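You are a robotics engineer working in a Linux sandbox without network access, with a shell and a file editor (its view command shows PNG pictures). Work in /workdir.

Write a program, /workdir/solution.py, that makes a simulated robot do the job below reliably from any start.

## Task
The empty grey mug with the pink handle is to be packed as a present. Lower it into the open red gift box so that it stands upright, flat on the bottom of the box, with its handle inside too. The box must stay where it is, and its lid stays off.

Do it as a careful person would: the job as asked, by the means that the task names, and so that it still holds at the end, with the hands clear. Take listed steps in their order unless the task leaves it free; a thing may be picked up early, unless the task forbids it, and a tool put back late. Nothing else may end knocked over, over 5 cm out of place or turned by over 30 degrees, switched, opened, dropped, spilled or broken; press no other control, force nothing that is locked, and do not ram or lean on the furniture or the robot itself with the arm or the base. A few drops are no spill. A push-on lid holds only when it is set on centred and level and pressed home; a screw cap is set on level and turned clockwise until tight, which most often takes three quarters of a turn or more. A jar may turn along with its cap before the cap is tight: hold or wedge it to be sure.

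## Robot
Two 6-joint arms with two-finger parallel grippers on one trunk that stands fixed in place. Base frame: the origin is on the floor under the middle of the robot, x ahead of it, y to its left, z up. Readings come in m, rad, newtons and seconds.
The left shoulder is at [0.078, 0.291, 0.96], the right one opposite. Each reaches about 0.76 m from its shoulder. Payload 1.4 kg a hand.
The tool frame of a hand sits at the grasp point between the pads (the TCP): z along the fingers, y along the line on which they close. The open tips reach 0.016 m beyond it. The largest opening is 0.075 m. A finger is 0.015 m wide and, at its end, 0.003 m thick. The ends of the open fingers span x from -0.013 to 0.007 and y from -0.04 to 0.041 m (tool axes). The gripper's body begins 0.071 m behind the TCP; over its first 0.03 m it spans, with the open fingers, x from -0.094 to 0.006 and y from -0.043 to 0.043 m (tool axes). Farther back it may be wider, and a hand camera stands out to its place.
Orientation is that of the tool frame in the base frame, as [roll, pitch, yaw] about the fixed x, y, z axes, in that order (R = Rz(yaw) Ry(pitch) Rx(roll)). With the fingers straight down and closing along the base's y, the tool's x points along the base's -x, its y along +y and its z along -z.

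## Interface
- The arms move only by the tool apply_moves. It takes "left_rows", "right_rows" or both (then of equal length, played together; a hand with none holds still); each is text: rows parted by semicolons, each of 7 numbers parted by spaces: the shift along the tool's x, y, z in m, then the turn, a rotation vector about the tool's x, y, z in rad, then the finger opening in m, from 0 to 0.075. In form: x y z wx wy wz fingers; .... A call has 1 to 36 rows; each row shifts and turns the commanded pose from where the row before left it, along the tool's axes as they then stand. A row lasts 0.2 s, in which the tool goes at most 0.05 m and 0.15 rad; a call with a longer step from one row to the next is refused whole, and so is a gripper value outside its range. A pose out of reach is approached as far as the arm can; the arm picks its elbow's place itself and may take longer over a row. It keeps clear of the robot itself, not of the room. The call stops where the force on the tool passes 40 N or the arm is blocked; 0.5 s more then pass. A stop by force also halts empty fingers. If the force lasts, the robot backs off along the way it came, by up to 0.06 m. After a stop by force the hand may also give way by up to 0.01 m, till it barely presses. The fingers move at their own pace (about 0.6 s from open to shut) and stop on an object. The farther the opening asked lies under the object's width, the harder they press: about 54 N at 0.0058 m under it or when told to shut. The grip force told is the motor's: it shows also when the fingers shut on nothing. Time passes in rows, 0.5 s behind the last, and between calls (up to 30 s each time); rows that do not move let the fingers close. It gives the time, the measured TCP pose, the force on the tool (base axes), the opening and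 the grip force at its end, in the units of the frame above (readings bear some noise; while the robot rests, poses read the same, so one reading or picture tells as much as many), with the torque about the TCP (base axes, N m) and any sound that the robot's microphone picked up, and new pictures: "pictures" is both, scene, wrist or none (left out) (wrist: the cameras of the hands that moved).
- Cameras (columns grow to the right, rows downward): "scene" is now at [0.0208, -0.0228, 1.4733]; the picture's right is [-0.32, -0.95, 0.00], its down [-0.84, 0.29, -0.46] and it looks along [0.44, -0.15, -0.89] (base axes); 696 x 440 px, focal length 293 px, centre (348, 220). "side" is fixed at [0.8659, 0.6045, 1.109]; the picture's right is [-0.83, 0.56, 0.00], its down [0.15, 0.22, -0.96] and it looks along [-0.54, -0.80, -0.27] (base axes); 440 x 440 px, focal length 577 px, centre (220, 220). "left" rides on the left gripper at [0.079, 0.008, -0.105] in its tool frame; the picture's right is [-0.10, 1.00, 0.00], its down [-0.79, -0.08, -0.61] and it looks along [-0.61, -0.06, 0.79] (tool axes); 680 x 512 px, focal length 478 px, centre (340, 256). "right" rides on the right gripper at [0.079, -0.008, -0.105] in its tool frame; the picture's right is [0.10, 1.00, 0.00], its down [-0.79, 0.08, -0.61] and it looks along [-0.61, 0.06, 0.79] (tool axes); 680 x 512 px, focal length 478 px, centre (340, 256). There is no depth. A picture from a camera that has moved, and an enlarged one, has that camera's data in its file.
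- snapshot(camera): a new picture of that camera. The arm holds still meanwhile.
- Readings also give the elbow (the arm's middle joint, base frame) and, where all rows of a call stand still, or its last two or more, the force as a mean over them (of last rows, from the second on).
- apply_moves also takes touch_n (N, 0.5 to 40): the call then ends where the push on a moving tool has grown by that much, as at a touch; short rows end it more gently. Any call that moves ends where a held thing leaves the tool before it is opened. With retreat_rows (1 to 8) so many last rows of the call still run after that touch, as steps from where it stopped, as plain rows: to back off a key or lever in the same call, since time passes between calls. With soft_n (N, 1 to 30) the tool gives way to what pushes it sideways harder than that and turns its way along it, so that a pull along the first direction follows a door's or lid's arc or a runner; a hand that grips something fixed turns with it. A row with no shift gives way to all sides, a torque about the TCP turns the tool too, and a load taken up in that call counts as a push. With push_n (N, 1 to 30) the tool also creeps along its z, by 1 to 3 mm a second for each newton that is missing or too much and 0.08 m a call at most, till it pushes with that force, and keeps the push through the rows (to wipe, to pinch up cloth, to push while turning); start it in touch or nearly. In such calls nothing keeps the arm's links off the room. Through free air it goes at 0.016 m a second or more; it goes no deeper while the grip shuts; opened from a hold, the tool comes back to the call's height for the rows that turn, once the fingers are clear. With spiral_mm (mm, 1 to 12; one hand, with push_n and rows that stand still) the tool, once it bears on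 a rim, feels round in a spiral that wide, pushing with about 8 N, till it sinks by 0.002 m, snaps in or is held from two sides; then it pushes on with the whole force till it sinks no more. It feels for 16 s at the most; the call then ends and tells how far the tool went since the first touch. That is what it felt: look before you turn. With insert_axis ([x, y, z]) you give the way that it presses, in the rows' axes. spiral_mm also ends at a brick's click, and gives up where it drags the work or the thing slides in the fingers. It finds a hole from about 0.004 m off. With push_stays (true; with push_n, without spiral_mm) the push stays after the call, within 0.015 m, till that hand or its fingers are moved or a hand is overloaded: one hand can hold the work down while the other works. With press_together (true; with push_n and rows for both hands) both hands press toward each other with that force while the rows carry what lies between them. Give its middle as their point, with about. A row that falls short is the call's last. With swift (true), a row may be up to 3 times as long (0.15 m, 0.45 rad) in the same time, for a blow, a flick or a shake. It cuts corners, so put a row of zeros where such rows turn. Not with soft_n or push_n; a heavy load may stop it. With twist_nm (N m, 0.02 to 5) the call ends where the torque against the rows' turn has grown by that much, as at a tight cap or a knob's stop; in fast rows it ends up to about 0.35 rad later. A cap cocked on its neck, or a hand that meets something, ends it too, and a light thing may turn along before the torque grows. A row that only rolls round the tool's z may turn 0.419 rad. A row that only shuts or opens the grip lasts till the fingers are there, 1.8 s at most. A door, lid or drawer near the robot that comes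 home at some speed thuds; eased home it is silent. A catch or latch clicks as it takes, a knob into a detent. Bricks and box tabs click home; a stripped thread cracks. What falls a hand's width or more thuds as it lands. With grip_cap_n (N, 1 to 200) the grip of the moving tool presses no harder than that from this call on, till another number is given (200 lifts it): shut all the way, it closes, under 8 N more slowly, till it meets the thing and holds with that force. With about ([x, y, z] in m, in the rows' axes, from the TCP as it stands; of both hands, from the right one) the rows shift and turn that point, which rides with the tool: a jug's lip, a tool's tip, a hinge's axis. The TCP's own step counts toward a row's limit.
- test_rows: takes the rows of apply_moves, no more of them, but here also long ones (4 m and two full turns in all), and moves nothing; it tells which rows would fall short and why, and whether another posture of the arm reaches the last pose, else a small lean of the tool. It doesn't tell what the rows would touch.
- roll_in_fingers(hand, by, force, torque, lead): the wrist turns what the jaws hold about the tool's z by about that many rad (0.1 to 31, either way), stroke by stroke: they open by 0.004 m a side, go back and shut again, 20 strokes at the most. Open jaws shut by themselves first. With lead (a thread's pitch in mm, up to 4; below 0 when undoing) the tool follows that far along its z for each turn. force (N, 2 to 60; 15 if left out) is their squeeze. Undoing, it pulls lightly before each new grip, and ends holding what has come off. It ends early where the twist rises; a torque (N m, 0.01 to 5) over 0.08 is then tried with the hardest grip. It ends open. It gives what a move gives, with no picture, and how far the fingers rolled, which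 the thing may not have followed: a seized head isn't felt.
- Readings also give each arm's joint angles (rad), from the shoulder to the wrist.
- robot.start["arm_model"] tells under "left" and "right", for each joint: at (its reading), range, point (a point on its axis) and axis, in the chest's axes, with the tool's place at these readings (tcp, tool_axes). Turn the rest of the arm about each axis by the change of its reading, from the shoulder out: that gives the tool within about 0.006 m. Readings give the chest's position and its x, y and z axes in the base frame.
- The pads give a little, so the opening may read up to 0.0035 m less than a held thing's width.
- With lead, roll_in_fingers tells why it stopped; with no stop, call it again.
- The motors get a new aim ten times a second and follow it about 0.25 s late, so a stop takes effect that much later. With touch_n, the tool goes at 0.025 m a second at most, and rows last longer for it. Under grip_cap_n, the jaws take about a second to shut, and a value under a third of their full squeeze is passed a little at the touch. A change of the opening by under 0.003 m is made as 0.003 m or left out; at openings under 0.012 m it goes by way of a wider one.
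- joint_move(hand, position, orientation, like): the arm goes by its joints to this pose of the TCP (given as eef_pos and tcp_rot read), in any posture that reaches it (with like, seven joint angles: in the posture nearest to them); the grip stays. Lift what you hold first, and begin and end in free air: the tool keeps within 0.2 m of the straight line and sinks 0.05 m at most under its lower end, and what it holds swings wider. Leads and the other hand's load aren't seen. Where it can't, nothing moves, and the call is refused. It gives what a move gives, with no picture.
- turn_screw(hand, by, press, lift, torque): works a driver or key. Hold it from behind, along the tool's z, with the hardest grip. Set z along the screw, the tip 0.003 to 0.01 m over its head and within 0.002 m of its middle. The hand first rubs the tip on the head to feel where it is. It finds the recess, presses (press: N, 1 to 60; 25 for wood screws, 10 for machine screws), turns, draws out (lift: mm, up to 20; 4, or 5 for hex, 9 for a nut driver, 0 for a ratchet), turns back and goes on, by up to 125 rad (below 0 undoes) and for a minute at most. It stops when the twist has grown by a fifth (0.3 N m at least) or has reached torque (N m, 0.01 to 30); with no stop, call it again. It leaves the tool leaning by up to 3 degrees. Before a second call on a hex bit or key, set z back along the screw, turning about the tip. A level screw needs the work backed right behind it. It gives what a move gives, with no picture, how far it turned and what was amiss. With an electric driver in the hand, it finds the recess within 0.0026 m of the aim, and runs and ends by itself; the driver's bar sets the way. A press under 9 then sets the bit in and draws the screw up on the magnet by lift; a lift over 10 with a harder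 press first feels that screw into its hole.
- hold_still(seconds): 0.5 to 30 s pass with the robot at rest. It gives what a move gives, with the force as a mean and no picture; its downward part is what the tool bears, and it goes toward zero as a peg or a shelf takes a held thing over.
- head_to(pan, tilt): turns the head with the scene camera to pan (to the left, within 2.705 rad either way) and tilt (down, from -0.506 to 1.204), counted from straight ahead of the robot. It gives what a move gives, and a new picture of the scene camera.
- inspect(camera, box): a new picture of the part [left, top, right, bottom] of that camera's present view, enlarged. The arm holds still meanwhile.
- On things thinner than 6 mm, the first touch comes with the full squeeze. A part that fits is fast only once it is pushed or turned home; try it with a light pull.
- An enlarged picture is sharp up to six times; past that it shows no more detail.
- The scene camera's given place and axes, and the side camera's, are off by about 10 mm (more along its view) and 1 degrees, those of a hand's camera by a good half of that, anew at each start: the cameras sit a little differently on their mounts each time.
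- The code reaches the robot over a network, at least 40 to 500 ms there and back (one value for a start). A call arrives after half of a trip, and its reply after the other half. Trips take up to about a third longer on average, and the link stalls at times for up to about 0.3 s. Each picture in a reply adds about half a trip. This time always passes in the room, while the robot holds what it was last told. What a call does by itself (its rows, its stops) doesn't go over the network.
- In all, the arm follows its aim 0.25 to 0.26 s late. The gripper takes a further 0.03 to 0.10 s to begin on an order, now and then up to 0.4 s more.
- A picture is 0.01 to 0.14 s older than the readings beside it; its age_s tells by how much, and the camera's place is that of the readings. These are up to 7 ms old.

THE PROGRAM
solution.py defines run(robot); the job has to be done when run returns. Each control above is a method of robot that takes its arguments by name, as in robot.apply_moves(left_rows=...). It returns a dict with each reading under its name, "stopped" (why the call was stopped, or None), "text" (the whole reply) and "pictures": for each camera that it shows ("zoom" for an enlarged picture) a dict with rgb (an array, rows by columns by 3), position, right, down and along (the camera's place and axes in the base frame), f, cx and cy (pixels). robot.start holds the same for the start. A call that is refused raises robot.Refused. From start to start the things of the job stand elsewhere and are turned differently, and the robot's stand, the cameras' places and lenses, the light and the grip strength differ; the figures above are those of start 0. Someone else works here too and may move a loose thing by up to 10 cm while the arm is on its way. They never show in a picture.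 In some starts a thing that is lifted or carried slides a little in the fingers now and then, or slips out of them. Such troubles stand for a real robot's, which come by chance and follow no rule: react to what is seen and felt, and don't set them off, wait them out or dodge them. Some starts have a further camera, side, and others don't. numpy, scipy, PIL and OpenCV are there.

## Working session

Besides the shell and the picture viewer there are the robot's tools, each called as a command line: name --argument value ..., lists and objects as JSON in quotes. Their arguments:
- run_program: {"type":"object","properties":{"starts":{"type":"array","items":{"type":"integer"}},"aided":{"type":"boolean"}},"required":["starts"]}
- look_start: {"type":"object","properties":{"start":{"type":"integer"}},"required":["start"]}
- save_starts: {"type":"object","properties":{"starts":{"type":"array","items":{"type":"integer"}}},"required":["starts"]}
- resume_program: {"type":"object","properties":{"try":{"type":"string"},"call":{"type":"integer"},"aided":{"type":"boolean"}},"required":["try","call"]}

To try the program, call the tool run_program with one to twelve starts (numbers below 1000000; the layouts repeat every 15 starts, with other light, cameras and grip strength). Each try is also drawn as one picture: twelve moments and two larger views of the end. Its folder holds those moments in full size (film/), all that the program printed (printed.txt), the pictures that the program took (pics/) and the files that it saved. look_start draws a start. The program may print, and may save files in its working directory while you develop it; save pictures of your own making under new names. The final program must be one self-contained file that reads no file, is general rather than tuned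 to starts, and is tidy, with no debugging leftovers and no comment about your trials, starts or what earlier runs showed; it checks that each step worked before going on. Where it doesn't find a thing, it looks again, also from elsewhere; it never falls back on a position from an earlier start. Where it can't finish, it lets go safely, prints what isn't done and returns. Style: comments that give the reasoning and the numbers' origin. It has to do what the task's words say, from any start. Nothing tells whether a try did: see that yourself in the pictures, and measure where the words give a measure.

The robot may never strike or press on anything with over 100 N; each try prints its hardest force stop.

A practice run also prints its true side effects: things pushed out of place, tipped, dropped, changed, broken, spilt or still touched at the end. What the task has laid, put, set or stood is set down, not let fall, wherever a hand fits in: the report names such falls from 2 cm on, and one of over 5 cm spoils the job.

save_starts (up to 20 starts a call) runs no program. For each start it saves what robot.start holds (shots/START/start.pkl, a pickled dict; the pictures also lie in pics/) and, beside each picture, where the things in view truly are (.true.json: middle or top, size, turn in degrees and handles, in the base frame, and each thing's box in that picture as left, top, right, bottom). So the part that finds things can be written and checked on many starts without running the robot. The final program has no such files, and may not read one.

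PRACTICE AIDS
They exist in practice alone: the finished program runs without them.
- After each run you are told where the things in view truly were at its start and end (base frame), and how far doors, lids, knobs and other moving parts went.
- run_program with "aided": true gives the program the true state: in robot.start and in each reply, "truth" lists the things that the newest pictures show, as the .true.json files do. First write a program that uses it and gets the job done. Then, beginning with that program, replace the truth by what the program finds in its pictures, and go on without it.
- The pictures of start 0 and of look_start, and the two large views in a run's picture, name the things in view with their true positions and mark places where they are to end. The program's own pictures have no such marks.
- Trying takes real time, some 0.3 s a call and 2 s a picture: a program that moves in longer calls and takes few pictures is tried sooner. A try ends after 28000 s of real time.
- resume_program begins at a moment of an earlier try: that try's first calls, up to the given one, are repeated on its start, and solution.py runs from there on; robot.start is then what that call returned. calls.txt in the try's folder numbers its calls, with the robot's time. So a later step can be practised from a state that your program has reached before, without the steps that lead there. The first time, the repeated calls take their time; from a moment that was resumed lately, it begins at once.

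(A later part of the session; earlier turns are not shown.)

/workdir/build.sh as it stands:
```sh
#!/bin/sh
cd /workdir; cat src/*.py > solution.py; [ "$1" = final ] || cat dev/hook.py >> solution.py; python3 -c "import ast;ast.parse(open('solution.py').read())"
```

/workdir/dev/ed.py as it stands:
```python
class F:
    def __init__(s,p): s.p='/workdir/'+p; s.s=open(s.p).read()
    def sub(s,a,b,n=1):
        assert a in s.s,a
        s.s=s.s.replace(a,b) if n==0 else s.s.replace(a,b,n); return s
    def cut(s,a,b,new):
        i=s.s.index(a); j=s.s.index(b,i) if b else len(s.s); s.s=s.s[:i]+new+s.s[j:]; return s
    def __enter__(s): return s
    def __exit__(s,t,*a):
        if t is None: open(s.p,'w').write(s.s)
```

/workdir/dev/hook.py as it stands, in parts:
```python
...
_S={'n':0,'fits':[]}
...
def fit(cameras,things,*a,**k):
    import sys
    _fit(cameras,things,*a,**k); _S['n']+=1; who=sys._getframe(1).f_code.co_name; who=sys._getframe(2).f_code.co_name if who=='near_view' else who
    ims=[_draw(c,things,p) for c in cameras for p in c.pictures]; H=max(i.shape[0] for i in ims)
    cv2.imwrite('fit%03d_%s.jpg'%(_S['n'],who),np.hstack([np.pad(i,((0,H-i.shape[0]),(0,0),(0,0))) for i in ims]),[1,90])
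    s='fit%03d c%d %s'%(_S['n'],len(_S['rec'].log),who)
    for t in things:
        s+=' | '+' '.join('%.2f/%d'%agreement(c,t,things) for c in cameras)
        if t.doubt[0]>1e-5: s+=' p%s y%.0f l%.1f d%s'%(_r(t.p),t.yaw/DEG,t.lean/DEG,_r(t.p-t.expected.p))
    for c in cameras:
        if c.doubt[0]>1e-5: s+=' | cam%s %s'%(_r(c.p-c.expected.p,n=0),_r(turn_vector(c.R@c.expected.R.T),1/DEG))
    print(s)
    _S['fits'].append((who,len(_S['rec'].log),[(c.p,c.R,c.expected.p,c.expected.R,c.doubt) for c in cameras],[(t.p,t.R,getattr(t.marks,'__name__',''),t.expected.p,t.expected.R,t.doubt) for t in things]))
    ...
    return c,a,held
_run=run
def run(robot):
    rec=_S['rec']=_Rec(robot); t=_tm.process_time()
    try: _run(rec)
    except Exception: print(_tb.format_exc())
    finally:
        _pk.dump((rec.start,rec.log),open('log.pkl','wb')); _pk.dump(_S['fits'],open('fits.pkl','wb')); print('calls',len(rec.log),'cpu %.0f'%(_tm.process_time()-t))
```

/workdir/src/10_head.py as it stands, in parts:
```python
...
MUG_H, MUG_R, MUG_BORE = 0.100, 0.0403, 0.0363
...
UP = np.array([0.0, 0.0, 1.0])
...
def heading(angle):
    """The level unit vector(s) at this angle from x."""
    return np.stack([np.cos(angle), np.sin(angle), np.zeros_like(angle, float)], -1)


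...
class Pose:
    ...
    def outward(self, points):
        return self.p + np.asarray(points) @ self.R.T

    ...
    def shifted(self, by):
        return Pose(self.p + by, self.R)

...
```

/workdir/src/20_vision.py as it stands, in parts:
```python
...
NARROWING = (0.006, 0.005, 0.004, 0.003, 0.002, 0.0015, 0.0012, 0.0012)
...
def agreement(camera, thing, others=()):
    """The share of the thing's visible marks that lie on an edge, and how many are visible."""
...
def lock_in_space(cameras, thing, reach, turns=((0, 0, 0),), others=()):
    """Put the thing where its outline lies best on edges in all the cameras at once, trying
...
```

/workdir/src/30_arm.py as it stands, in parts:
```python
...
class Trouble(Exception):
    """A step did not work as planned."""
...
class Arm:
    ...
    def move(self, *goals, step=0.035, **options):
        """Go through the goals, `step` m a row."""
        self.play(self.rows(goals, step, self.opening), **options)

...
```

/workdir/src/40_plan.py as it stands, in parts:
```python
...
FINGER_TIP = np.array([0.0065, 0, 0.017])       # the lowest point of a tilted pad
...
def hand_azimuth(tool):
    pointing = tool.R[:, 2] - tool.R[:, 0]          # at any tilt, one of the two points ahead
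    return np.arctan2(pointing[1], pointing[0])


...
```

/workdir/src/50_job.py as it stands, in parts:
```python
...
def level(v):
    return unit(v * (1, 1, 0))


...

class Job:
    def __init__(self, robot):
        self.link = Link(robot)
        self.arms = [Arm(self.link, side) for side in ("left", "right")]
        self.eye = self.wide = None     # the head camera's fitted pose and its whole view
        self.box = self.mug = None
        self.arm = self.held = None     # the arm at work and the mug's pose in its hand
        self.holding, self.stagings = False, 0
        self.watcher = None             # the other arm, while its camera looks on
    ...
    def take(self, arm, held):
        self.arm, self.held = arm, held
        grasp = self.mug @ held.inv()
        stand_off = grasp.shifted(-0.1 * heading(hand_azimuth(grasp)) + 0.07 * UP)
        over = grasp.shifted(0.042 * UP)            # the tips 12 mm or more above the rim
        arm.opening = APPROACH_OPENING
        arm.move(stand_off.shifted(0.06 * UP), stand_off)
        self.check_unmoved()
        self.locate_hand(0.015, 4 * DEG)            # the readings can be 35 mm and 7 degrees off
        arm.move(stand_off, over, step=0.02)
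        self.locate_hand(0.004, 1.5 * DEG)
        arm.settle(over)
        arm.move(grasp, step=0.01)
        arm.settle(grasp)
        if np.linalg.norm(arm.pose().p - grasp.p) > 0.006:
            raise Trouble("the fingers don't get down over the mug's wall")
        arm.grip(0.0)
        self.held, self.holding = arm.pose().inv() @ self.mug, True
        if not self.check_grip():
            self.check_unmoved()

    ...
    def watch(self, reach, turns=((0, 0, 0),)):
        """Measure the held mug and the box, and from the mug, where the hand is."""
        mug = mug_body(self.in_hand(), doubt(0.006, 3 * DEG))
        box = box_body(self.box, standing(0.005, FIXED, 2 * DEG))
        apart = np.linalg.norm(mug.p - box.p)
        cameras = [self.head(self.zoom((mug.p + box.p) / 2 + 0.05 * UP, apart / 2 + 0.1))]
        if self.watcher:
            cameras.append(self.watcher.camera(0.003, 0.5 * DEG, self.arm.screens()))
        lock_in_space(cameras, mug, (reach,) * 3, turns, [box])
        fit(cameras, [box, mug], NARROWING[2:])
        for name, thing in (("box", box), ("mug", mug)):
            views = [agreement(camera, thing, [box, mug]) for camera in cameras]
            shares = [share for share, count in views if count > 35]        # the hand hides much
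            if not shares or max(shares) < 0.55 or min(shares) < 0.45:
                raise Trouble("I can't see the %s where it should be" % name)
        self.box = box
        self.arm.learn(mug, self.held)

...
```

```bash
cd /workdir && python3 - <<'EOF'
import sys; sys.path.insert(0,'dev')
from ed import F
with F('src/50_job.py') as f:
    f.cut('        stand_off = grasp.shifted(','        arm.opening = APPROACH','''        over = grasp.shifted((self.mug.p + (MUG_H + 0.022) * UP - grasp.outward(FINGER_TIP)) * UP)
        close_by = over.shifted(0.025 * level(self.mug.p - grasp.p))        # both flanks are in view
        stand_off = close_by.shifted(-0.1 * heading(hand_azimuth(grasp)) + 0.025 * UP)
''')
    f.sub('arm.move(stand_off, over, step=0.02)','arm.move(stand_off, close_by, step=0.02)')
    f.sub('''        lock_in_space(cameras, mug, (reach,) * 3, turns, [box])
        fit(cameras, [box, mug], NARROWING[2:])
        for name, thing in (("box", box), ("mug", mug)):
            views = [agreement(camera, thing, [box, mug]) for camera in cameras]
            shares = [share for share, count in views if count > 35]        # the hand hides much
            if not shares or max(shares) < 0.55 or min(shares) < 0.45:
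                raise Trouble("I can't see the %s where it should be" % name)
''','''        find_over_box(cameras, mug, box, reach, turns)
''')
    f.sub('''class Job:''','''def find_over_box(cameras, mug, box, reach, turns):
    lock_in_space(cameras, mug, (reach,) * 3, turns, [box])
    fit(cameras, [box, mug], NARROWING[2:])
    for name, thing in (("box", box), ("mug", mug)):
        views = [agreement(camera, thing, [box, mug]) for camera in cameras]
        shares = [share for share, count in views if count > 35]        # the hand hides much
        if not shares or max(shares) < 0.55 or min(shares) < 0.45:
            raise Trouble("I can't see the %s where it should be" % name)


class Job:''')
with F('dev/hook.py') as f:
    f.sub("who=sys._getframe(2).f_code.co_name if who=='near_view' else who","who={'find_camera':'locate_hand','find_in_hand':'check_grip','find_over_box':'watch'}.get(who,who)")
    f.sub("_run=run\n",'''def _ser(x):
    if isinstance(x,Camera): return ('cam',x.p,x.R,x.doubt,[dict(rgb=p.rgb,f=p.f,cx=p.centre[0]+.5,cy=p.centre[1]+.5,position=p.told.p,right=p.told.R[:,0],down=p.told.R[:,1],along=p.told.R[:,2]) for p in x.pictures],[(q.p,q.R,s) for q,s in x.screens],(x.own[0].p,x.own[0].R,x.own[1]) if x.own else None)
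    if isinstance(x,Body): return ('body',x.p,x.R,x.doubt,x.marks.__name__)
    if isinstance(x,Pose): return ('pose',x.p,x.R)
    if isinstance(x,list) and x and isinstance(x[0],Pose): return ('list',[_ser(y) for y in x])
    return ('raw',x)
_S['dumps']=[]
def _dump(name):
    f=globals()[name]
    def g(*a):
        T=[r['truth'] for _,_,r in _S['rec'].log if r.get('truth')]
        _S['dumps'].append((name,len(_S['rec'].log),[_ser(x) for x in a],T[-2:])); return f(*a)
    globals()[name]=g
for _n in('find_camera','find_in_hand','find_over_box'): _dump(_n)
_run=run
''')
    f.sub("_pk.dump(_S['fits'],open('fits.pkl','wb'));","_pk.dump(_S['dumps'],open('dumps.pkl','wb'));")
    f.sub("_pk.dump((rec.start,rec.log),open('log.pkl','wb'));","_pk.dump((rec.start,[(n,k,{a:b for a,b in r.items() if a!='pictures' or n=='head_to'}) for n,k,r in rec.log]),open('log.pkl','wb'));")
EOF
./build.sh; python3 dev/p1.py; df -h /workdir | tail -1; du -sh runs
```

```text
0 cost  10.9 ( 5.6)  left side  1 tilt 56 swing -12  12 handle -155 play 10.4 spare 47 32 gap 19  0.3s
1 cost  26.9 (15.9)  left side  1 tilt 64 swing -16  16 handle  -83 play 7.2 spare 37 37 gap 13  0.2s
2 cost   3.7 ( 0.5) right side  1 tilt 48 swing   0  -4 handle   42 play 12.7 spare 41 83 gap 23  0.4s
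3 cost   2.1 ( 0.3) right side -1 tilt 44 swing  20  -4 handle -164 play 12.9 spare 67 60 gap 22  0.2s
4 cost  19.3 ( 3.8) right side -1 tilt 64 swing -12  16 handle -116 play 13.3 spare 24 68 gap 13  0.3s
5 cost  17.2 ( 7.7) right side -1 tilt 60 swing -16 -12 handle   31 play 9.0 spare 32 91 gap 16  0.4s
6 cost  33.7 (20.1)  left side  1 tilt 68 swing -20  28 handle  -37 play 9.1 spare 92 22 gap 11  0.3s
7 cost   8.2 ( 1.7) right side  1 tilt 56 swing  -4  20 handle  128 play 12.5 spare 39 165 gap 19  0.6s
8 cost   8.7 ( 2.7) right side  1 tilt 52 swing  -4  32 handle   26 play 13.2 spare 37 137 gap 21  0.2s
9 cost   3.9 ( 1.3) right side -1 tilt 48 swing -16  20 handle -128 play 13.0 spare 41 56 gap 23  0.2s
10 none 0.2s
11 cost  10.0 ( 1.2)  left side -1 tilt 56 swing -12  -4 handle  -31 play 12.6 spare 145 38 gap 19  0.4s
12 cost   6.2 ( 0.6) right side  1 tilt 52 swing   8  12 handle   21 play 13.0 spare 39 92 gap 21  0.1s
13 cost   6.8 ( 0.8) right side -1 tilt 52 swing -12  12 handle  -38 play 12.7 spare 34 98 gap 21  0.2s
14 cost  22.5 ( 7.1) right side -1 tilt 64 swing -20 -24 handle  -52 play 10.7 spare 29 199 gap 13  0.2s
/dev/vda        252G  2.8G   79G   4% /
1.3G	runs
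```

run_program --starts '[1,4,5,7,9,10,11,13,14]' --aided true

```text
start 1: the program ran to its end; ended at 489 s after 388 calls; force stops 0; side effects: none; picture: runs/010_start1/film.png
truly, at the start (base frame, m): mug middle [0.667, 0.09, 0.8], turned -133.0 degrees; box lid middle [0.64, 0.28, 0.776], turned -90.0 degrees; gift box middle [0.592, -0.109, 0.798], turned -150.0 degrees
truly, at the end (base frame, m): mug middle [0.644, 0.068, 0.8], turned -164.0 degrees; gift box top [0.592, -0.109, 0.754], turned -150.0 degrees
truly, parts that move: stapler arm turns from 0 (shut) to 9 (open) degrees: -0 at the start, -0 to -0 on the way, -0 at the end; ink pad lid turns from 0 (shut) to 180 (open) degrees: 180 at the start, 180 to 180 on the way, 180 at the end
Starting over: the mug is no longer where it was.
Starting over: I can't see the mug where it should be.
Starting over: something is in the mug's way.
Starting over: I can't see the mug where it should be.
Starting over: the left arm was stopped (stopped in row 8 (left hand): the held thing left the tool; the commanded pose is now the measured one).
Starting over: the hand's camera doesn't find the mug where it was.
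Starting over: the hand's camera doesn't find the mug where it was.
Starting over: the right arm was stopped (stopped in row 6 (right hand): the held thing left the tool; the commanded pose is now the measured one).
Starting over: the left arm was stopped (stopped in row 6 (left hand): the held thing left the tool; the commanded pose is now the measured one).
Not done: the mug is not packed (the left arm was stopped (stopped in row 6 (left hand): the held thing left the tool; the commanded pose is now the m
calls 388 cpu 64

start 4: the program ran to its end; ended at 156 s after 124 calls; force stops 0; side effects: none; picture: runs/010_start4/film.png
truly, at the start (base frame, m): mug middle [0.634, 0.052, 0.8], turned -112.0 degrees; gift box middle [0.653, -0.156, 0.798], turned -41.0 degrees; box lid middle [0.64, 0.38, 0.776], turned -90.0 degrees; pen pot middle [0.701, -0.35, 0.799], turned -90.0 degrees
truly, at the end (base frame, m): mug middle [0.661, -0.164, 0.804], turned -113.0 degrees
truly, parts that move: stapler arm turns from 0 (shut) to 9 (open) degrees: -0 at the start, -0 to -0 on the way, -0 at the end; ink pad lid turns from 0 (shut) to 180 (open) degrees: 180 at the start, 180 to 180 on the way, 180 at the end; kitchen scale tare button slides from 0 (shut) to 2 (open) mm: -0 at the start, -0 to -0 on the way, -0 at the end; punch button slides from 0 (shut) to 6 (open) mm: -0 at the start, -0 to -0 on the way, -0 at the end
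Done: the mug stands in the box, handle inside, and the hands are clear.
calls 124 cpu 10

start 5: the program ran to its end; ended at 273 s after 233 calls; force stops 0; side effects: none; picture: runs/010_start5/film.png
truly, at the start (base frame, m): mug middle [0.617, 0.091, 0.8], turned 33.0 degrees; gift box middle [0.643, -0.128, 0.798], turned -88.0 degrees; pen pot middle [0.688, -0.4, 0.799], turned -90.0 degrees; box lid middle [0.64, 0.33, 0.776], turned -90.0 degrees
truly, at the end (base frame, m): mug middle [0.647, -0.137, 0.804], turned -65.0 degrees
truly, parts that move: stapler arm turns from 0 (shut) to 9 (open) degrees: -0 at the start, -0 to -0 on the way, -0 at the end; ink pad lid turns from 0 (shut) to 180 (open) degrees: 180 at the start, 180 to 180 on the way, 180 at the end; kitchen scale tare button slides from 0 (shut) to 2 (open) mm: -0 at the start, -0 to -0 on the way, -0 at the end
Starting over: the hand's camera doesn't find the mug where it was.
Starting over: I can't see the mug where it should be.
Starting over: the right arm was stopped (stopped in row 6 (right hand): the held thing left the tool; the commanded pose is now the measured one).
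Done: the mug stands in the box, handle inside, and the hands are clear.
calls 233 cpu 19

start 7: the program ran to its end; ended at 703 s after 529 calls; force stops 0; side effects: none; picture: runs/010_start7/film.png
truly, at the start (base frame, m): mug middle [0.477, 0.16, 0.8], turned 153.0 degrees; gift box middle [0.529, -0.164, 0.798], turned 121.0 degrees; box lid middle [0.54, 0.38, 0.776], turned -90.0 degrees; pen pot middle [0.54, -0.319, 0.799], turned -90.0 degrees; stapler arm middle [0.755, 0.248, 0.791], turned to -0.0 degrees (shut 0.0, open 9.0)
truly, at the end (base frame, m): mug middle [0.543, -0.158, 0.804], turned 59.0 degrees; box lid middle [0.54, 0.38, 0.776], turned -90.0 degrees; pen pot middle [0.54, -0.319, 0.799], turned -90.0 degrees
truly, parts that move: stapler arm turns from 0 (shut) to 9 (open) degrees: -0 at the start, -0 to -0 on the way, -0 at the end; ink pad lid turns from 0 (shut) to 180 (open) degrees: 180 at the start, 180 to 180 on the way, 180 at the end
Starting over: I can't see the mug where it should be.
Starting over: I can't see the mug where it should be.
Starting over: I can't see the mug where it should be.
Starting over: I can't see the mug where it should be.
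Starting over: I can't see the mug where it should be.
Starting over: the mug is no longer where it was.
Starting over: I can't see the mug where it should be.
Starting over: I can't see the mug where it should be.
Done: the mug stands in the box, handle inside, and the hands are clear.
calls 529 cpu 36

start 9: the program ran to its end; ended at 91 s after 72 calls; force stops 0; side effects: none; picture: runs/010_start9/film.png
truly, at the start (base frame, m): mug middle [0.557, 0.02, 0.8], turned -127.0 degrees; gift box middle [0.595, -0.158, 0.798], turned -137.0 degrees; pen pot middle [0.625, -0.4, 0.799], turned -90.0 degrees; box lid middle [0.59, 0.33, 0.776], turned -90.0 degrees
truly, at the end (base frame, m): mug middle [0.595, -0.161, 0.804], turned -114.0 degrees; pen pot middle [0.625, -0.4, 0.799], turned -90.0 degrees
truly, parts that move: ink pad lid turns from 0 (shut) to 180 (open) degrees: 180 at the start, 180 to 180 on the way, 180 at the end; stapler arm turns from 0 (shut) to 9 (open) degrees: -0 at the start, -0 to -0 on the way, -0 at the end; punch button slides from 0 (shut) to 6 (open) mm: -0 at the start, -0 to -0 on the way, -0 at the end
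Done: the mug stands in the box, handle inside, and the hands are clear.
calls 72 cpu 4

start 10: the program ran to its end; ended at 143 s after 115 calls; force stops 0; side effects: none; picture: runs/010_start10/film.png
truly, at the start (base frame, m): mug middle [0.677, 0.061, 0.8], turned -70.0 degrees
truly, at the end (base frame, m): mug middle [0.705, -0.151, 0.804], turned -110.0 degrees
truly, parts that move: stapler arm turns from 0 (shut) to 9 (open) degrees: -0 at the start, -0 to -0 on the way, -0 at the end; ink pad lid turns from 0 (shut) to 180 (open) degrees: 180 at the start, 180 to 180 on the way, 180 at the end; kitchen scale tare button slides from 0 (shut) to 2 (open) mm: -0 at the start, -0 to -0 on the way, -0 at the end; punch button slides from 0 (shut) to 6 (open) mm: -0 at the start, -0 to -0 on the way, -0 at the end
Done: the mug stands in the box, handle inside, and the hands are clear.
calls 115 cpu 20

start 11: the program ran to its end; ended at 121 s after 95 calls; force stops 0; side effects: none; picture: runs/010_start11/film.png
truly, at the start (base frame, m): mug middle [0.566, 0.118, 0.8], turned -78.0 degrees; gift box middle [0.6, -0.055, 0.798], turned 69.0 degrees; box lid middle [0.59, 0.28, 0.776], turned -90.0 degrees
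truly, at the end (base frame, m): mug middle [0.599, -0.065, 0.804], turned -87.0 degrees; pen pot middle [0.59, -0.377, 0.799], turned -90.0 degrees
truly, parts that move: stapler arm turns from 0 (shut) to 9 (open) degrees: -0 at the start, -0 to -0 on the way, -0 at the end; ink pad lid turns from 0 (shut) to 180 (open) degrees: 180 at the start, 180 to 180 on the way, 180 at the end
Starting over: the left arm was stopped (stopped in row 6 (left hand): the held thing left the tool; the commanded pose is now the measured one).
Done: the mug stands in the box, handle inside, and the hands are clear.
calls 95 cpu 7

start 13: the program ran to its end; ended at 99 s after 71 calls; force stops 0; side effects: none; picture: runs/010_start13/film.png
truly, at the start (base frame, m): mug middle [0.612, 0.029, 0.8], turned -35.0 degrees; gift box top [0.598, -0.191, 0.754], turned 122.0 degrees; gift box middle [0.598, -0.191, 0.798], turned 122.0 degrees; pen pot middle [0.712, -0.4, 0.799], turned -90.0 degrees; box lid middle [0.64, 0.33, 0.776], turned -90.0 degrees
truly, at the end (base frame, m): mug middle [0.607, -0.199, 0.804], turned -33.0 degrees
truly, parts that move: ink pad lid turns from 0 (shut) to 180 (open) degrees: 180 at the start, 180 to 180 on the way, 180 at the end; stapler arm turns from 0 (shut) to 9 (open) degrees: -0 at the start, -0 to -0 on the way, -0 at the end
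Done: the mug stands in the box, handle inside, and the hands are clear.
calls 71 cpu 4

start 14: the program ran to its end; ended at 137 s after 83 calls; force stops 0; side effects: none; picture: runs/010_start14/film.png
truly, at the start (base frame, m): mug middle [0.686, -0.023, 0.8], turned -64.0 degrees; gift box middle [0.546, -0.244, 0.798], turned 149.0 degrees; box lid middle [0.59, 0.33, 0.776], turned -90.0 degrees; pen pot middle [0.59, -0.53, 0.799], turned -90.0 degrees
truly, at the end (base frame, m): mug middle [0.543, -0.251, 0.804], turned -104.0 degrees; pen pot middle [0.59, -0.53, 0.799], turned -90.0 degrees; gift box middle [0.546, -0.244, 0.799], turned 149.0 degrees; box lid middle [0.59, 0.33, 0.776], turned -90.0 degrees
truly, parts that move: ink pad lid turns from 0 (shut) to 180 (open) degrees: 180 at the start, 180 to 180 on the way, 180 at the end; stapler arm turns from 0 (shut) to 9 (open) degrees: -0 at the start, -0 to -0 on the way, -0 at the end; kitchen scale tare button slides from 0 (shut) to 2 (open) mm: -0 at the start, -0 to -0 on the way, -0 at the end; punch button slides from 0 (shut) to 6 (open) mm: -0 at the start, -0 to -0 on the way, -0 at the end
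Starting over: the hand's camera doesn't find the mug where it was.
Done: the mug stands in the box, handle inside, and the hands are clear.
calls 83 cpu 10
```

```bash
cd /workdir && for s in 1 4 5 7 9 10 11 13 14; do echo == $s; grep -E '^fit.* watch|## ' runs/010_start$s/detail.txt | sed -E 's/p\[[^]]*\] y-?[0-9]+ l0.0 d\[[^]]*\]//' | cut -c1-170 | head -22; done
```

```text
== 1
  ## take trouble: the mug is no longer where it was
fit027 c95 watch | 0.98/99 0.75/109  | 0.34/35 0.79/94 p[570.8, -106.8, 871.4] y169 l7.6 d[-7.4, -9.8, -6.0] | cam[0.0, -0.0, -0.0] [-0.0, -0.1, -0.0]
fit029 c102 watch | 0.96/69 0.73/107  | 0.89/9 0.40/131 p[573.5, -110.5, 861.7] y163 l2.4 d[-2.2, -2.6, -2.5] | cam[0.0, -0.0, 1.0] [0.1, -0.0, -0.1]
  ## watch trouble: I can't see the mug where it should be
fit044 c157 watch | 0.99/82 1.00/108  | 0.58/53 0.77/102 p[586.8, -137.6, 884.4] y164 l12.6 d[7.9, -23.0, 0.9] | cam[0.0, -0.0, 0.0] [0.0, 0.0, 0.0]
fit046 c165 watch | 0.97/78 1.00/100  | 0.71/66 0.67/99 p[569.6, -111.6, 863.0] y165 l4.1 d[-0.9, -0.5, -4.2] | cam[0.0, -0.0, 0.0] [0.0, -0.0, -0.1]
fit048 c172 watch | 0.99/80 1.00/100  | 0.71/62 0.69/96 p[569.0, -109.7, 864.4] y166 l5.6 d[-1.8, 4.9, -1.0] | cam[0.0, 0.0, -0.0] [-0.0, -0.0, 0.0]
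fit049 c179 watch | 0.97/80 1.00/100  | 0.78/58 0.82/127 p[566.9, -107.6, 858.6] y165 l3.1 d[-0.7, 0.7, -2.2] | cam[0.0, -0.0, 0.0] [0.0, 0.0, -0.0]
  ## steer trouble: something is in the mug's way
fit063 c245 watch | 0.95/91 1.00/107  | 0.69/61 0.70/97 p[576.7, -120.5, 886.4] y170 l2.8 d[-4.5, -14.0, -4.9] | cam[-0.0, -0.0, -0.0] [0.0, -0.0, -0.0]
fit064 c253 watch | 0.99/84 1.00/100  | 0.78/60 0.80/128 p[572.8, -112.0, 874.3] y167 l2.2 d[-4.1, -2.6, -1.4] | cam[0.0, -0.0, 0.0] [0.0, 0.0, -0.0]
fit065 c258 watch | 1.00/83 0.98/100  | 0.86/56 0.80/121 p[576.5, -106.2, 852.4] y168 l0.4 d[-0.6, 0.9, -0.5] | cam[0.0, 0.0, 0.0] [-0.1, 0.0, 0.0]
fit067 c266 watch | 0.92/73 0.96/100  | 0.35/48 0.76/113 p[581.5, -108.1, 814.2] y168 l2.1 d[4.3, 0.1, 0.2] | cam[-1.0, 1.0, 0.0] [-0.1, -0.1, -0.1]
  ## watch trouble: I can't see the mug where it should be
  ## carry trouble: the left arm was stopped (stopped in row 8 (left hand): the held thing left the tool; the commanded pose is now the measured one)
  ## take trouble: the hand's camera doesn't find the mug where it was
  ## take trouble: the hand's camera doesn't find the mug where it was
  ## carry trouble: the right arm was stopped (stopped in row 6 (right hand): the held thing left the tool; the commanded pose is now the measured one)
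  ## carry trouble: the left arm was stopped (stopped in row 6 (left hand): the held thing left the tool; the commanded pose is now the measured one)
== 4
fit020 c73 watch | 1.00/74 0.93/118  | 0.83/18 0.83/64 p[646.5, -136.9, 879.1] y-94 l2.3 d[-3.2, 1.4, -0.9] | cam[0.0, -0.0, -0.0] [0.0, 0.0, 0.0]
fit021 c80 watch | 1.00/69 0.95/106  | 0.88/16 0.90/62 p[651.1, -149.8, 862.6] y-95 l0.7 d[-0.5, 0.2, -1.2] | cam[0.0, 0.0, 1.0] [0.1, 0.0, 0.1]
fit022 c87 watch | 0.94/67 0.95/106  | 0.79/14 0.92/59 p[651.8, -149.6, 853.0] y-95 l0.2 d[0.0, -0.9, 0.4] | cam[0.0, -0.0, 1.0] [0.1, -0.0, 0.1]
fit023 c98 watch | 0.90/48 0.93/106  | 0.75/12 0.93/57 p[649.6, -149.5, 809.8] y-94 l0.7 d[-0.9, -1.1, 2.4] | cam[-0.0, -1.0, 2.0] [0.2, -0.0, 0.1]
fit024 c108 watch | 0.92/38 0.94/102  | 0.00/0 0.95/38 p[649.2, -149.1, 772.1] y-94 l0.7 d[-0.4, -0.8, 0.4] | cam[-0.0, -1.0, 2.0] [0.2, -0.0, 0.0]
== 5
  ## take trouble: the hand's camera doesn't find the mug where it was
fit021 c42 watch | 1.00/79 0.84/109  | 0.83/23 0.62/97 p[637.4, -103.3, 872.3] y-136 l3.6 d[5.2, 5.2, -3.7] | cam[-0.0, -0.0, 0.0] [0.1, 0.0, 0.0]
fit023 c47 watch | 1.00/83 0.83/115  | 0.71/17 0.58/93 p[631.0, -115.8, 873.8] y-135 l1.5 d[-0.3, 2.7, 2.5] | cam[-0.0, -0.0, -1.0] [-0.1, -0.1, -0.1]
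fit025 c56 watch | 1.00/76 0.87/104  | 0.32/19 0.54/92 p[632.5, -115.6, 850.5] y-135 l0.8 d[-2.5, 2.6, -2.0] | cam[-0.0, -0.0, 1.0] [0.1, 0.1, -0.0]
  ## watch trouble: I can't see the mug where it should be
  ## carry trouble: the right arm was stopped (stopped in row 6 (right hand): the held thing left the tool; the commanded pose is now the measured one)
fit051 c184 watch | 0.98/93 0.87/124  | 0.98/64 1.00/65 p[606.2, -116.1, 881.8] y-41 l2.3 d[-3.9, -9.3, -0.0] | cam[0.0, 0.0, -1.0] [-0.1, -0.1, 0.0]
fit052 c191 watch | 1.00/94 0.86/108  | 0.99/70 0.92/66 p[612.5, -114.6, 864.7] y-42 l0.5 d[-0.2, -0.3, -0.6] | cam[0.0, -1.0, 1.0] [0.3, 0.1, -0.0]
fit053 c198 watch | 0.99/94 0.84/108  | 0.99/69 0.91/66 p[612.2, -114.7, 851.9] y-42 l0.4 d[-1.2, 0.2, -0.8] | cam[0.0, -0.0, -1.0] [-0.0, -0.1, -0.1]
fit054 c206 watch | 0.87/90 0.82/107  | 0.92/62 0.95/111 p[613.2, -115.1, 816.6] y-42 l0.1 d[-0.0, -1.0, 2.7] | cam[-0.0, 0.0, 1.0] [0.0, 0.1, -0.1]
fit056 c216 watch | 0.99/78 0.82/107  | 1.00/56 0.93/91 p[609.0, -116.6, 768.2] y-42 l0.7 d[0.0, -1.2, -1.0] | cam[-0.0, 0.0, 1.0] [0.1, 0.2, -0.0]
== 7
fit015 c33 watch | 1.00/97 0.99/100  | 0.48/65 0.40/96 p[518.5, -131.9, 867.7] y159 l7.3 d[-10.3, 17.5, 2.9] | cam[1.0, 0.0, -0.0] [-0.1, 0.0, -0.1]
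  ## watch trouble: I can't see the mug where it should be
fit032 c96 watch | 1.00/93 0.96/103  | 0.43/65 0.29/94 p[523.7, -128.2, 864.1] y159 l7.4 d[-4.5, 15.5, 4.9] | cam[1.0, -0.0, -0.0] [-0.0, -0.0, -0.1]
  ## watch trouble: I can't see the mug where it should be
fit046 c157 watch | 1.00/98 1.00/100  | 0.34/59 0.52/87 p[516.4, -138.4, 873.9] y157 l8.4 d[-8.6, 12.6, 10.6] | cam[0.0, -0.0, -0.0] [-0.0, 0.0, -0.0]
  ## watch trouble: I can't see the mug where it should be
fit062 c215 watch | 1.00/102 1.00/104  | 0.46/61 0.30/96 p[526.2, -140.3, 873.3] y159 l2.9 d[-4.5, 9.4, 6.1] | cam[1.0, -1.0, 1.0] [0.0, 0.1, -0.1]
  ## watch trouble: I can't see the mug where it should be
fit075 c275 watch | 1.00/99 0.99/101  | 0.35/74 0.31/96 p[523.4, -133.9, 871.1] y158 l7.2 d[-6.2, 12.1, 6.6] | cam[1.0, -1.0, -1.0] [-0.1, -0.0, -0.1]
  ## watch trouble: I can't see the mug where it should be
  ## take trouble: the mug is no longer where it was
fit095 c359 watch | 1.00/100 0.98/103  | 0.47/75 0.32/95 p[521.7, -138.9, 871.1] y157 l4.6 d[-0.4, 13.8, 7.7] | cam[0.0, -0.0, -0.0] [-0.0, 0.0, -0.1]
  ## watch trouble: I can't see the mug where it should be
fit109 c420 watch | 1.00/67 0.99/102  | 0.67/24 0.46/92 p[522.6, -159.2, 868.6] y68 l4.7 d[10.0, -2.9, 6.0] | cam[0.0, -0.0, -0.0] [-0.0, 0.0, -0.0]
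  ## watch trouble: I can't see the mug where it should be
fit125 c479 watch | 0.99/73 0.99/104  | 0.58/38 0.49/93 p[530.3, -158.6, 866.6] y70 l7.2 d[4.3, -4.7, 5.6] | cam[1.0, 0.0, -0.0] [-0.0, 0.0, -0.1]
fit127 c486 watch | 0.96/84 1.00/109  | 0.77/52 0.50/123 p[529.0, -169.8, 876.0] y75 l3.8 d[3.0, -0.4, 0.6] | cam[1.0, 0.0, 0.0] [0.0, 0.0, -0.2]
fit129 c493 watch | 0.98/84 0.99/104  | 0.80/59 0.51/122 p[523.4, -167.5, 869.9] y76 l0.5 d[-5.4, 0.3, -0.6] | cam[0.0, 0.0, -0.0] [-0.0, 0.0, -0.1]
fit131 c499 watch | 0.95/82 0.99/103  | 0.93/59 0.62/126 p[523.6, -167.1, 852.6] y74 l2.0 d[-2.9, 2.8, -1.4] | cam[1.0, 0.0, 0.0] [0.0, 0.0, -0.2]
fit133 c506 watch | 0.86/76 1.00/104  | 0.79/52 0.81/118 p[525.1, -169.5, 815.2] y75 l1.2 d[-1.1, 0.6, 0.5] | cam[0.0, -0.0, -0.0] [0.0, 0.1, -0.1]
fit135 c513 watch | 1.00/66 1.00/102  | 0.72/32 0.99/86 p[524.1, -170.2, 776.6] y76 l0.7 d[-0.7, -3.6, 2.1] | cam[1.0, -0.0, 1.0] [0.2, -0.0, -0.3]
== 9
fit012 c32 watch | 0.98/102 0.97/97  | 0.85/153 0.94/66 p[570.2, -146.2, 876.2] y-93 l2.9 d[-10.2, 8.9, 0.8] | cam[2.0, 0.0, 1.0] [0.1, 0.1, -0.2]
fit013 c38 watch | 0.98/104 0.95/101  | 0.90/144 0.86/122 p[578.7, -158.3, 871.0] y-92 l0.3 d[-0.2, 0.6, -0.1] | cam[1.0, 0.0, 1.0] [0.1, 0.1, -0.1]
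fit014 c42 watch | 0.98/104 0.93/101  | 0.85/140 0.90/121 p[580.3, -160.1, 854.4] y-93 l0.4 d[0.3, -2.1, -0.3] | cam[1.0, 1.0, 0.0] [0.0, 0.0, -0.2]
fit015 c50 watch | 0.98/102 0.93/101  | 0.91/129 0.96/108 p[578.7, -157.7, 814.3] y-94 l0.3 d[-0.4, 1.1, 1.4] | cam[2.0, 1.0, 2.0] [0.2, 0.0, -0.3]
fit016 c57 watch | 1.00/97 0.94/101  | 0.88/118 0.93/91 p[578.4, -157.9, 775.2] y-94 l0.1 d[-0.2, 0.1, 0.2] | cam[2.0, 0.0, 2.0] [0.2, -0.0, -0.3]
== 10
fit023 c68 watch | 0.95/101 0.82/124  | 0.96/138 0.84/68 p[696.6, -126.1, 890.9] y-84 l5.5 d[-7.5, 6.0, -0.6] | cam[1.0, 1.0, -0.0] [-0.1, -0.0, -0.2]
fit024 c74 watch | 0.94/99 0.88/110  | 0.94/122 0.86/66 p[704.0, -136.5, 872.7] y-88 l0.1 d[2.2, -1.0, -0.4] | cam[1.0, 0.0, 1.0] [0.1, 0.1, -0.2]
fit025 c80 watch | 0.93/96 0.88/107  | 0.93/120 0.94/65 p[702.6, -137.0, 853.6] y-88 l0.4 d[0.2, -1.3, -0.3] | cam[2.0, 0.0, 1.0] [0.1, 0.1, -0.2]
fit026 c89 watch | 0.93/85 0.88/107  | 0.91/110 0.96/106 p[702.2, -136.0, 815.8] y-88 l0.2 d[-0.2, -0.5, 2.9] | cam[2.0, 1.0, 2.0] [0.1, 0.0, -0.4]
fit028 c99 watch | 1.00/79 0.89/106  | 0.91/96 0.93/89 p[700.0, -136.3, 774.4] y-88 l0.1 d[-2.8, 1.2, -0.5] | cam[2.0, 2.0, 2.0] [0.1, 0.0, -0.5]
== 11
  ## carry trouble: the left arm was stopped (stopped in row 6 (left hand): the held thing left the tool; the commanded pose is now the measured one)
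fit021 c48 watch | 0.99/82 1.00/114  | 0.92/12 0.90/96 p[571.4, -43.4, 890.2] y-71 l4.9 d[0.4, 4.0, -4.0] | cam[0.0, 0.0, -0.0] [0.1, 0.1, -0.1]
fit023 c54 watch | 1.00/75 0.99/98  | 0.83/12 0.93/127 p[569.3, -47.3, 868.2] y-67 l0.5 d[-1.2, 1.7, -2.6] | cam[0.0, 1.0, 0.0] [-0.2, 0.3, -0.0]
fit025 c59 watch | 1.00/72 0.98/98  | 0.91/11 0.90/129 p[570.7, -47.8, 853.5] y-66 l0.6 d[0.4, 0.9, -1.3] | cam[0.0, 1.0, 1.0] [-0.2, 0.3, -0.1]
fit026 c70 watch | 0.99/68 0.98/98  | 0.75/4 0.92/110 p[566.4, -48.0, 808.4] y-66 l1.1 d[-1.5, -0.4, 0.4] | cam[1.0, 2.0, 1.0] [-0.3, 0.3, 0.1]
fit028 c78 watch | 1.00/63 1.00/92  | 1.00/1 0.96/84 p[568.3, -50.0, 777.5] y-67 l0.1 d[-0.1, -0.9, 2.0] | cam[1.0, 2.0, 1.0] [-0.3, 0.3, 0.1]
== 13
fit012 c29 watch | 0.88/104 0.94/106  | 0.97/109 0.81/91 p[573.3, -186.0, 872.2] y-13 l1.1 d[2.5, 3.4, -0.6] | cam[1.0, 2.0, -1.0] [-0.2, -0.1, -0.2]
fit013 c34 watch | 0.88/104 0.91/94  | 0.98/107 0.70/91 p[570.5, -191.6, 871.6] y-12 l0.4 d[0.1, 0.5, 0.2] | cam[-0.0, 1.0, -0.0] [-0.1, -0.1, 0.1]
fit014 c42 watch | 0.88/104 0.91/94  | 0.97/104 0.75/147 p[571.3, -193.3, 855.3] y-12 l0.4 d[0.6, -1.1, 1.3] | cam[-0.0, -0.0, 1.0] [-0.0, -0.0, 0.1]
fit015 c49 watch | 0.88/101 0.94/94  | 1.00/103 0.82/136 p[570.1, -193.3, 814.9] y-13 l0.1 d[-0.2, -0.1, 0.3] | cam[-1.0, -1.0, 1.0] [0.1, -0.2, 0.1]
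fit016 c56 watch | 0.83/103 0.94/105  | 0.96/83 0.94/119 p[570.3, -192.3, 776.1] y-13 l0.4 d[-0.9, 0.2, 0.5] | cam[1.0, 1.0, 0.0] [-0.2, -0.2, -0.2]
== 14
  ## take trouble: the hand's camera doesn't find the mug where it was
fit019 c43 watch | 0.97/76 1.00/110  | 0.95/55 0.78/64 p[531.5, -237.8, 873.3] y-74 l1.4 d[0.8, -9.6, -0.5] | cam[0.0, 0.0, 0.0] [0.0, 0.0, 0.0]
fit020 c48 watch | 1.00/74 1.00/108  | 0.98/57 0.85/66 p[529.4, -238.7, 871.9] y-75 l0.2 d[0.1, -2.5, 0.2] | cam[0.0, 0.0, 0.0] [0.1, 0.1, 0.0]
fit021 c54 watch | 0.96/69 1.00/103  | 0.96/57 0.74/66 p[529.4, -236.3, 855.3] y-75 l0.4 d[-0.2, 0.3, 0.4] | cam[0.0, 0.0, 0.0] [0.1, 0.1, 0.1]
fit023 c61 watch | 0.92/59 1.00/104  | 0.96/52 0.93/110 p[528.6, -232.3, 813.8] y-75 l1.6 d[-5.5, 3.4, 0.1] | cam[2.0, 0.0, 1.0] [0.2, 0.1, -0.1]
fit025 c68 watch | 0.87/61 0.98/103  | 1.00/50 0.99/93 p[529.8, -237.2, 775.1] y-75 l0.3 d[0.2, -1.2, 0.2] | cam[1.0, 0.0, 1.0] [0.2, 0.2, -0.1]
```

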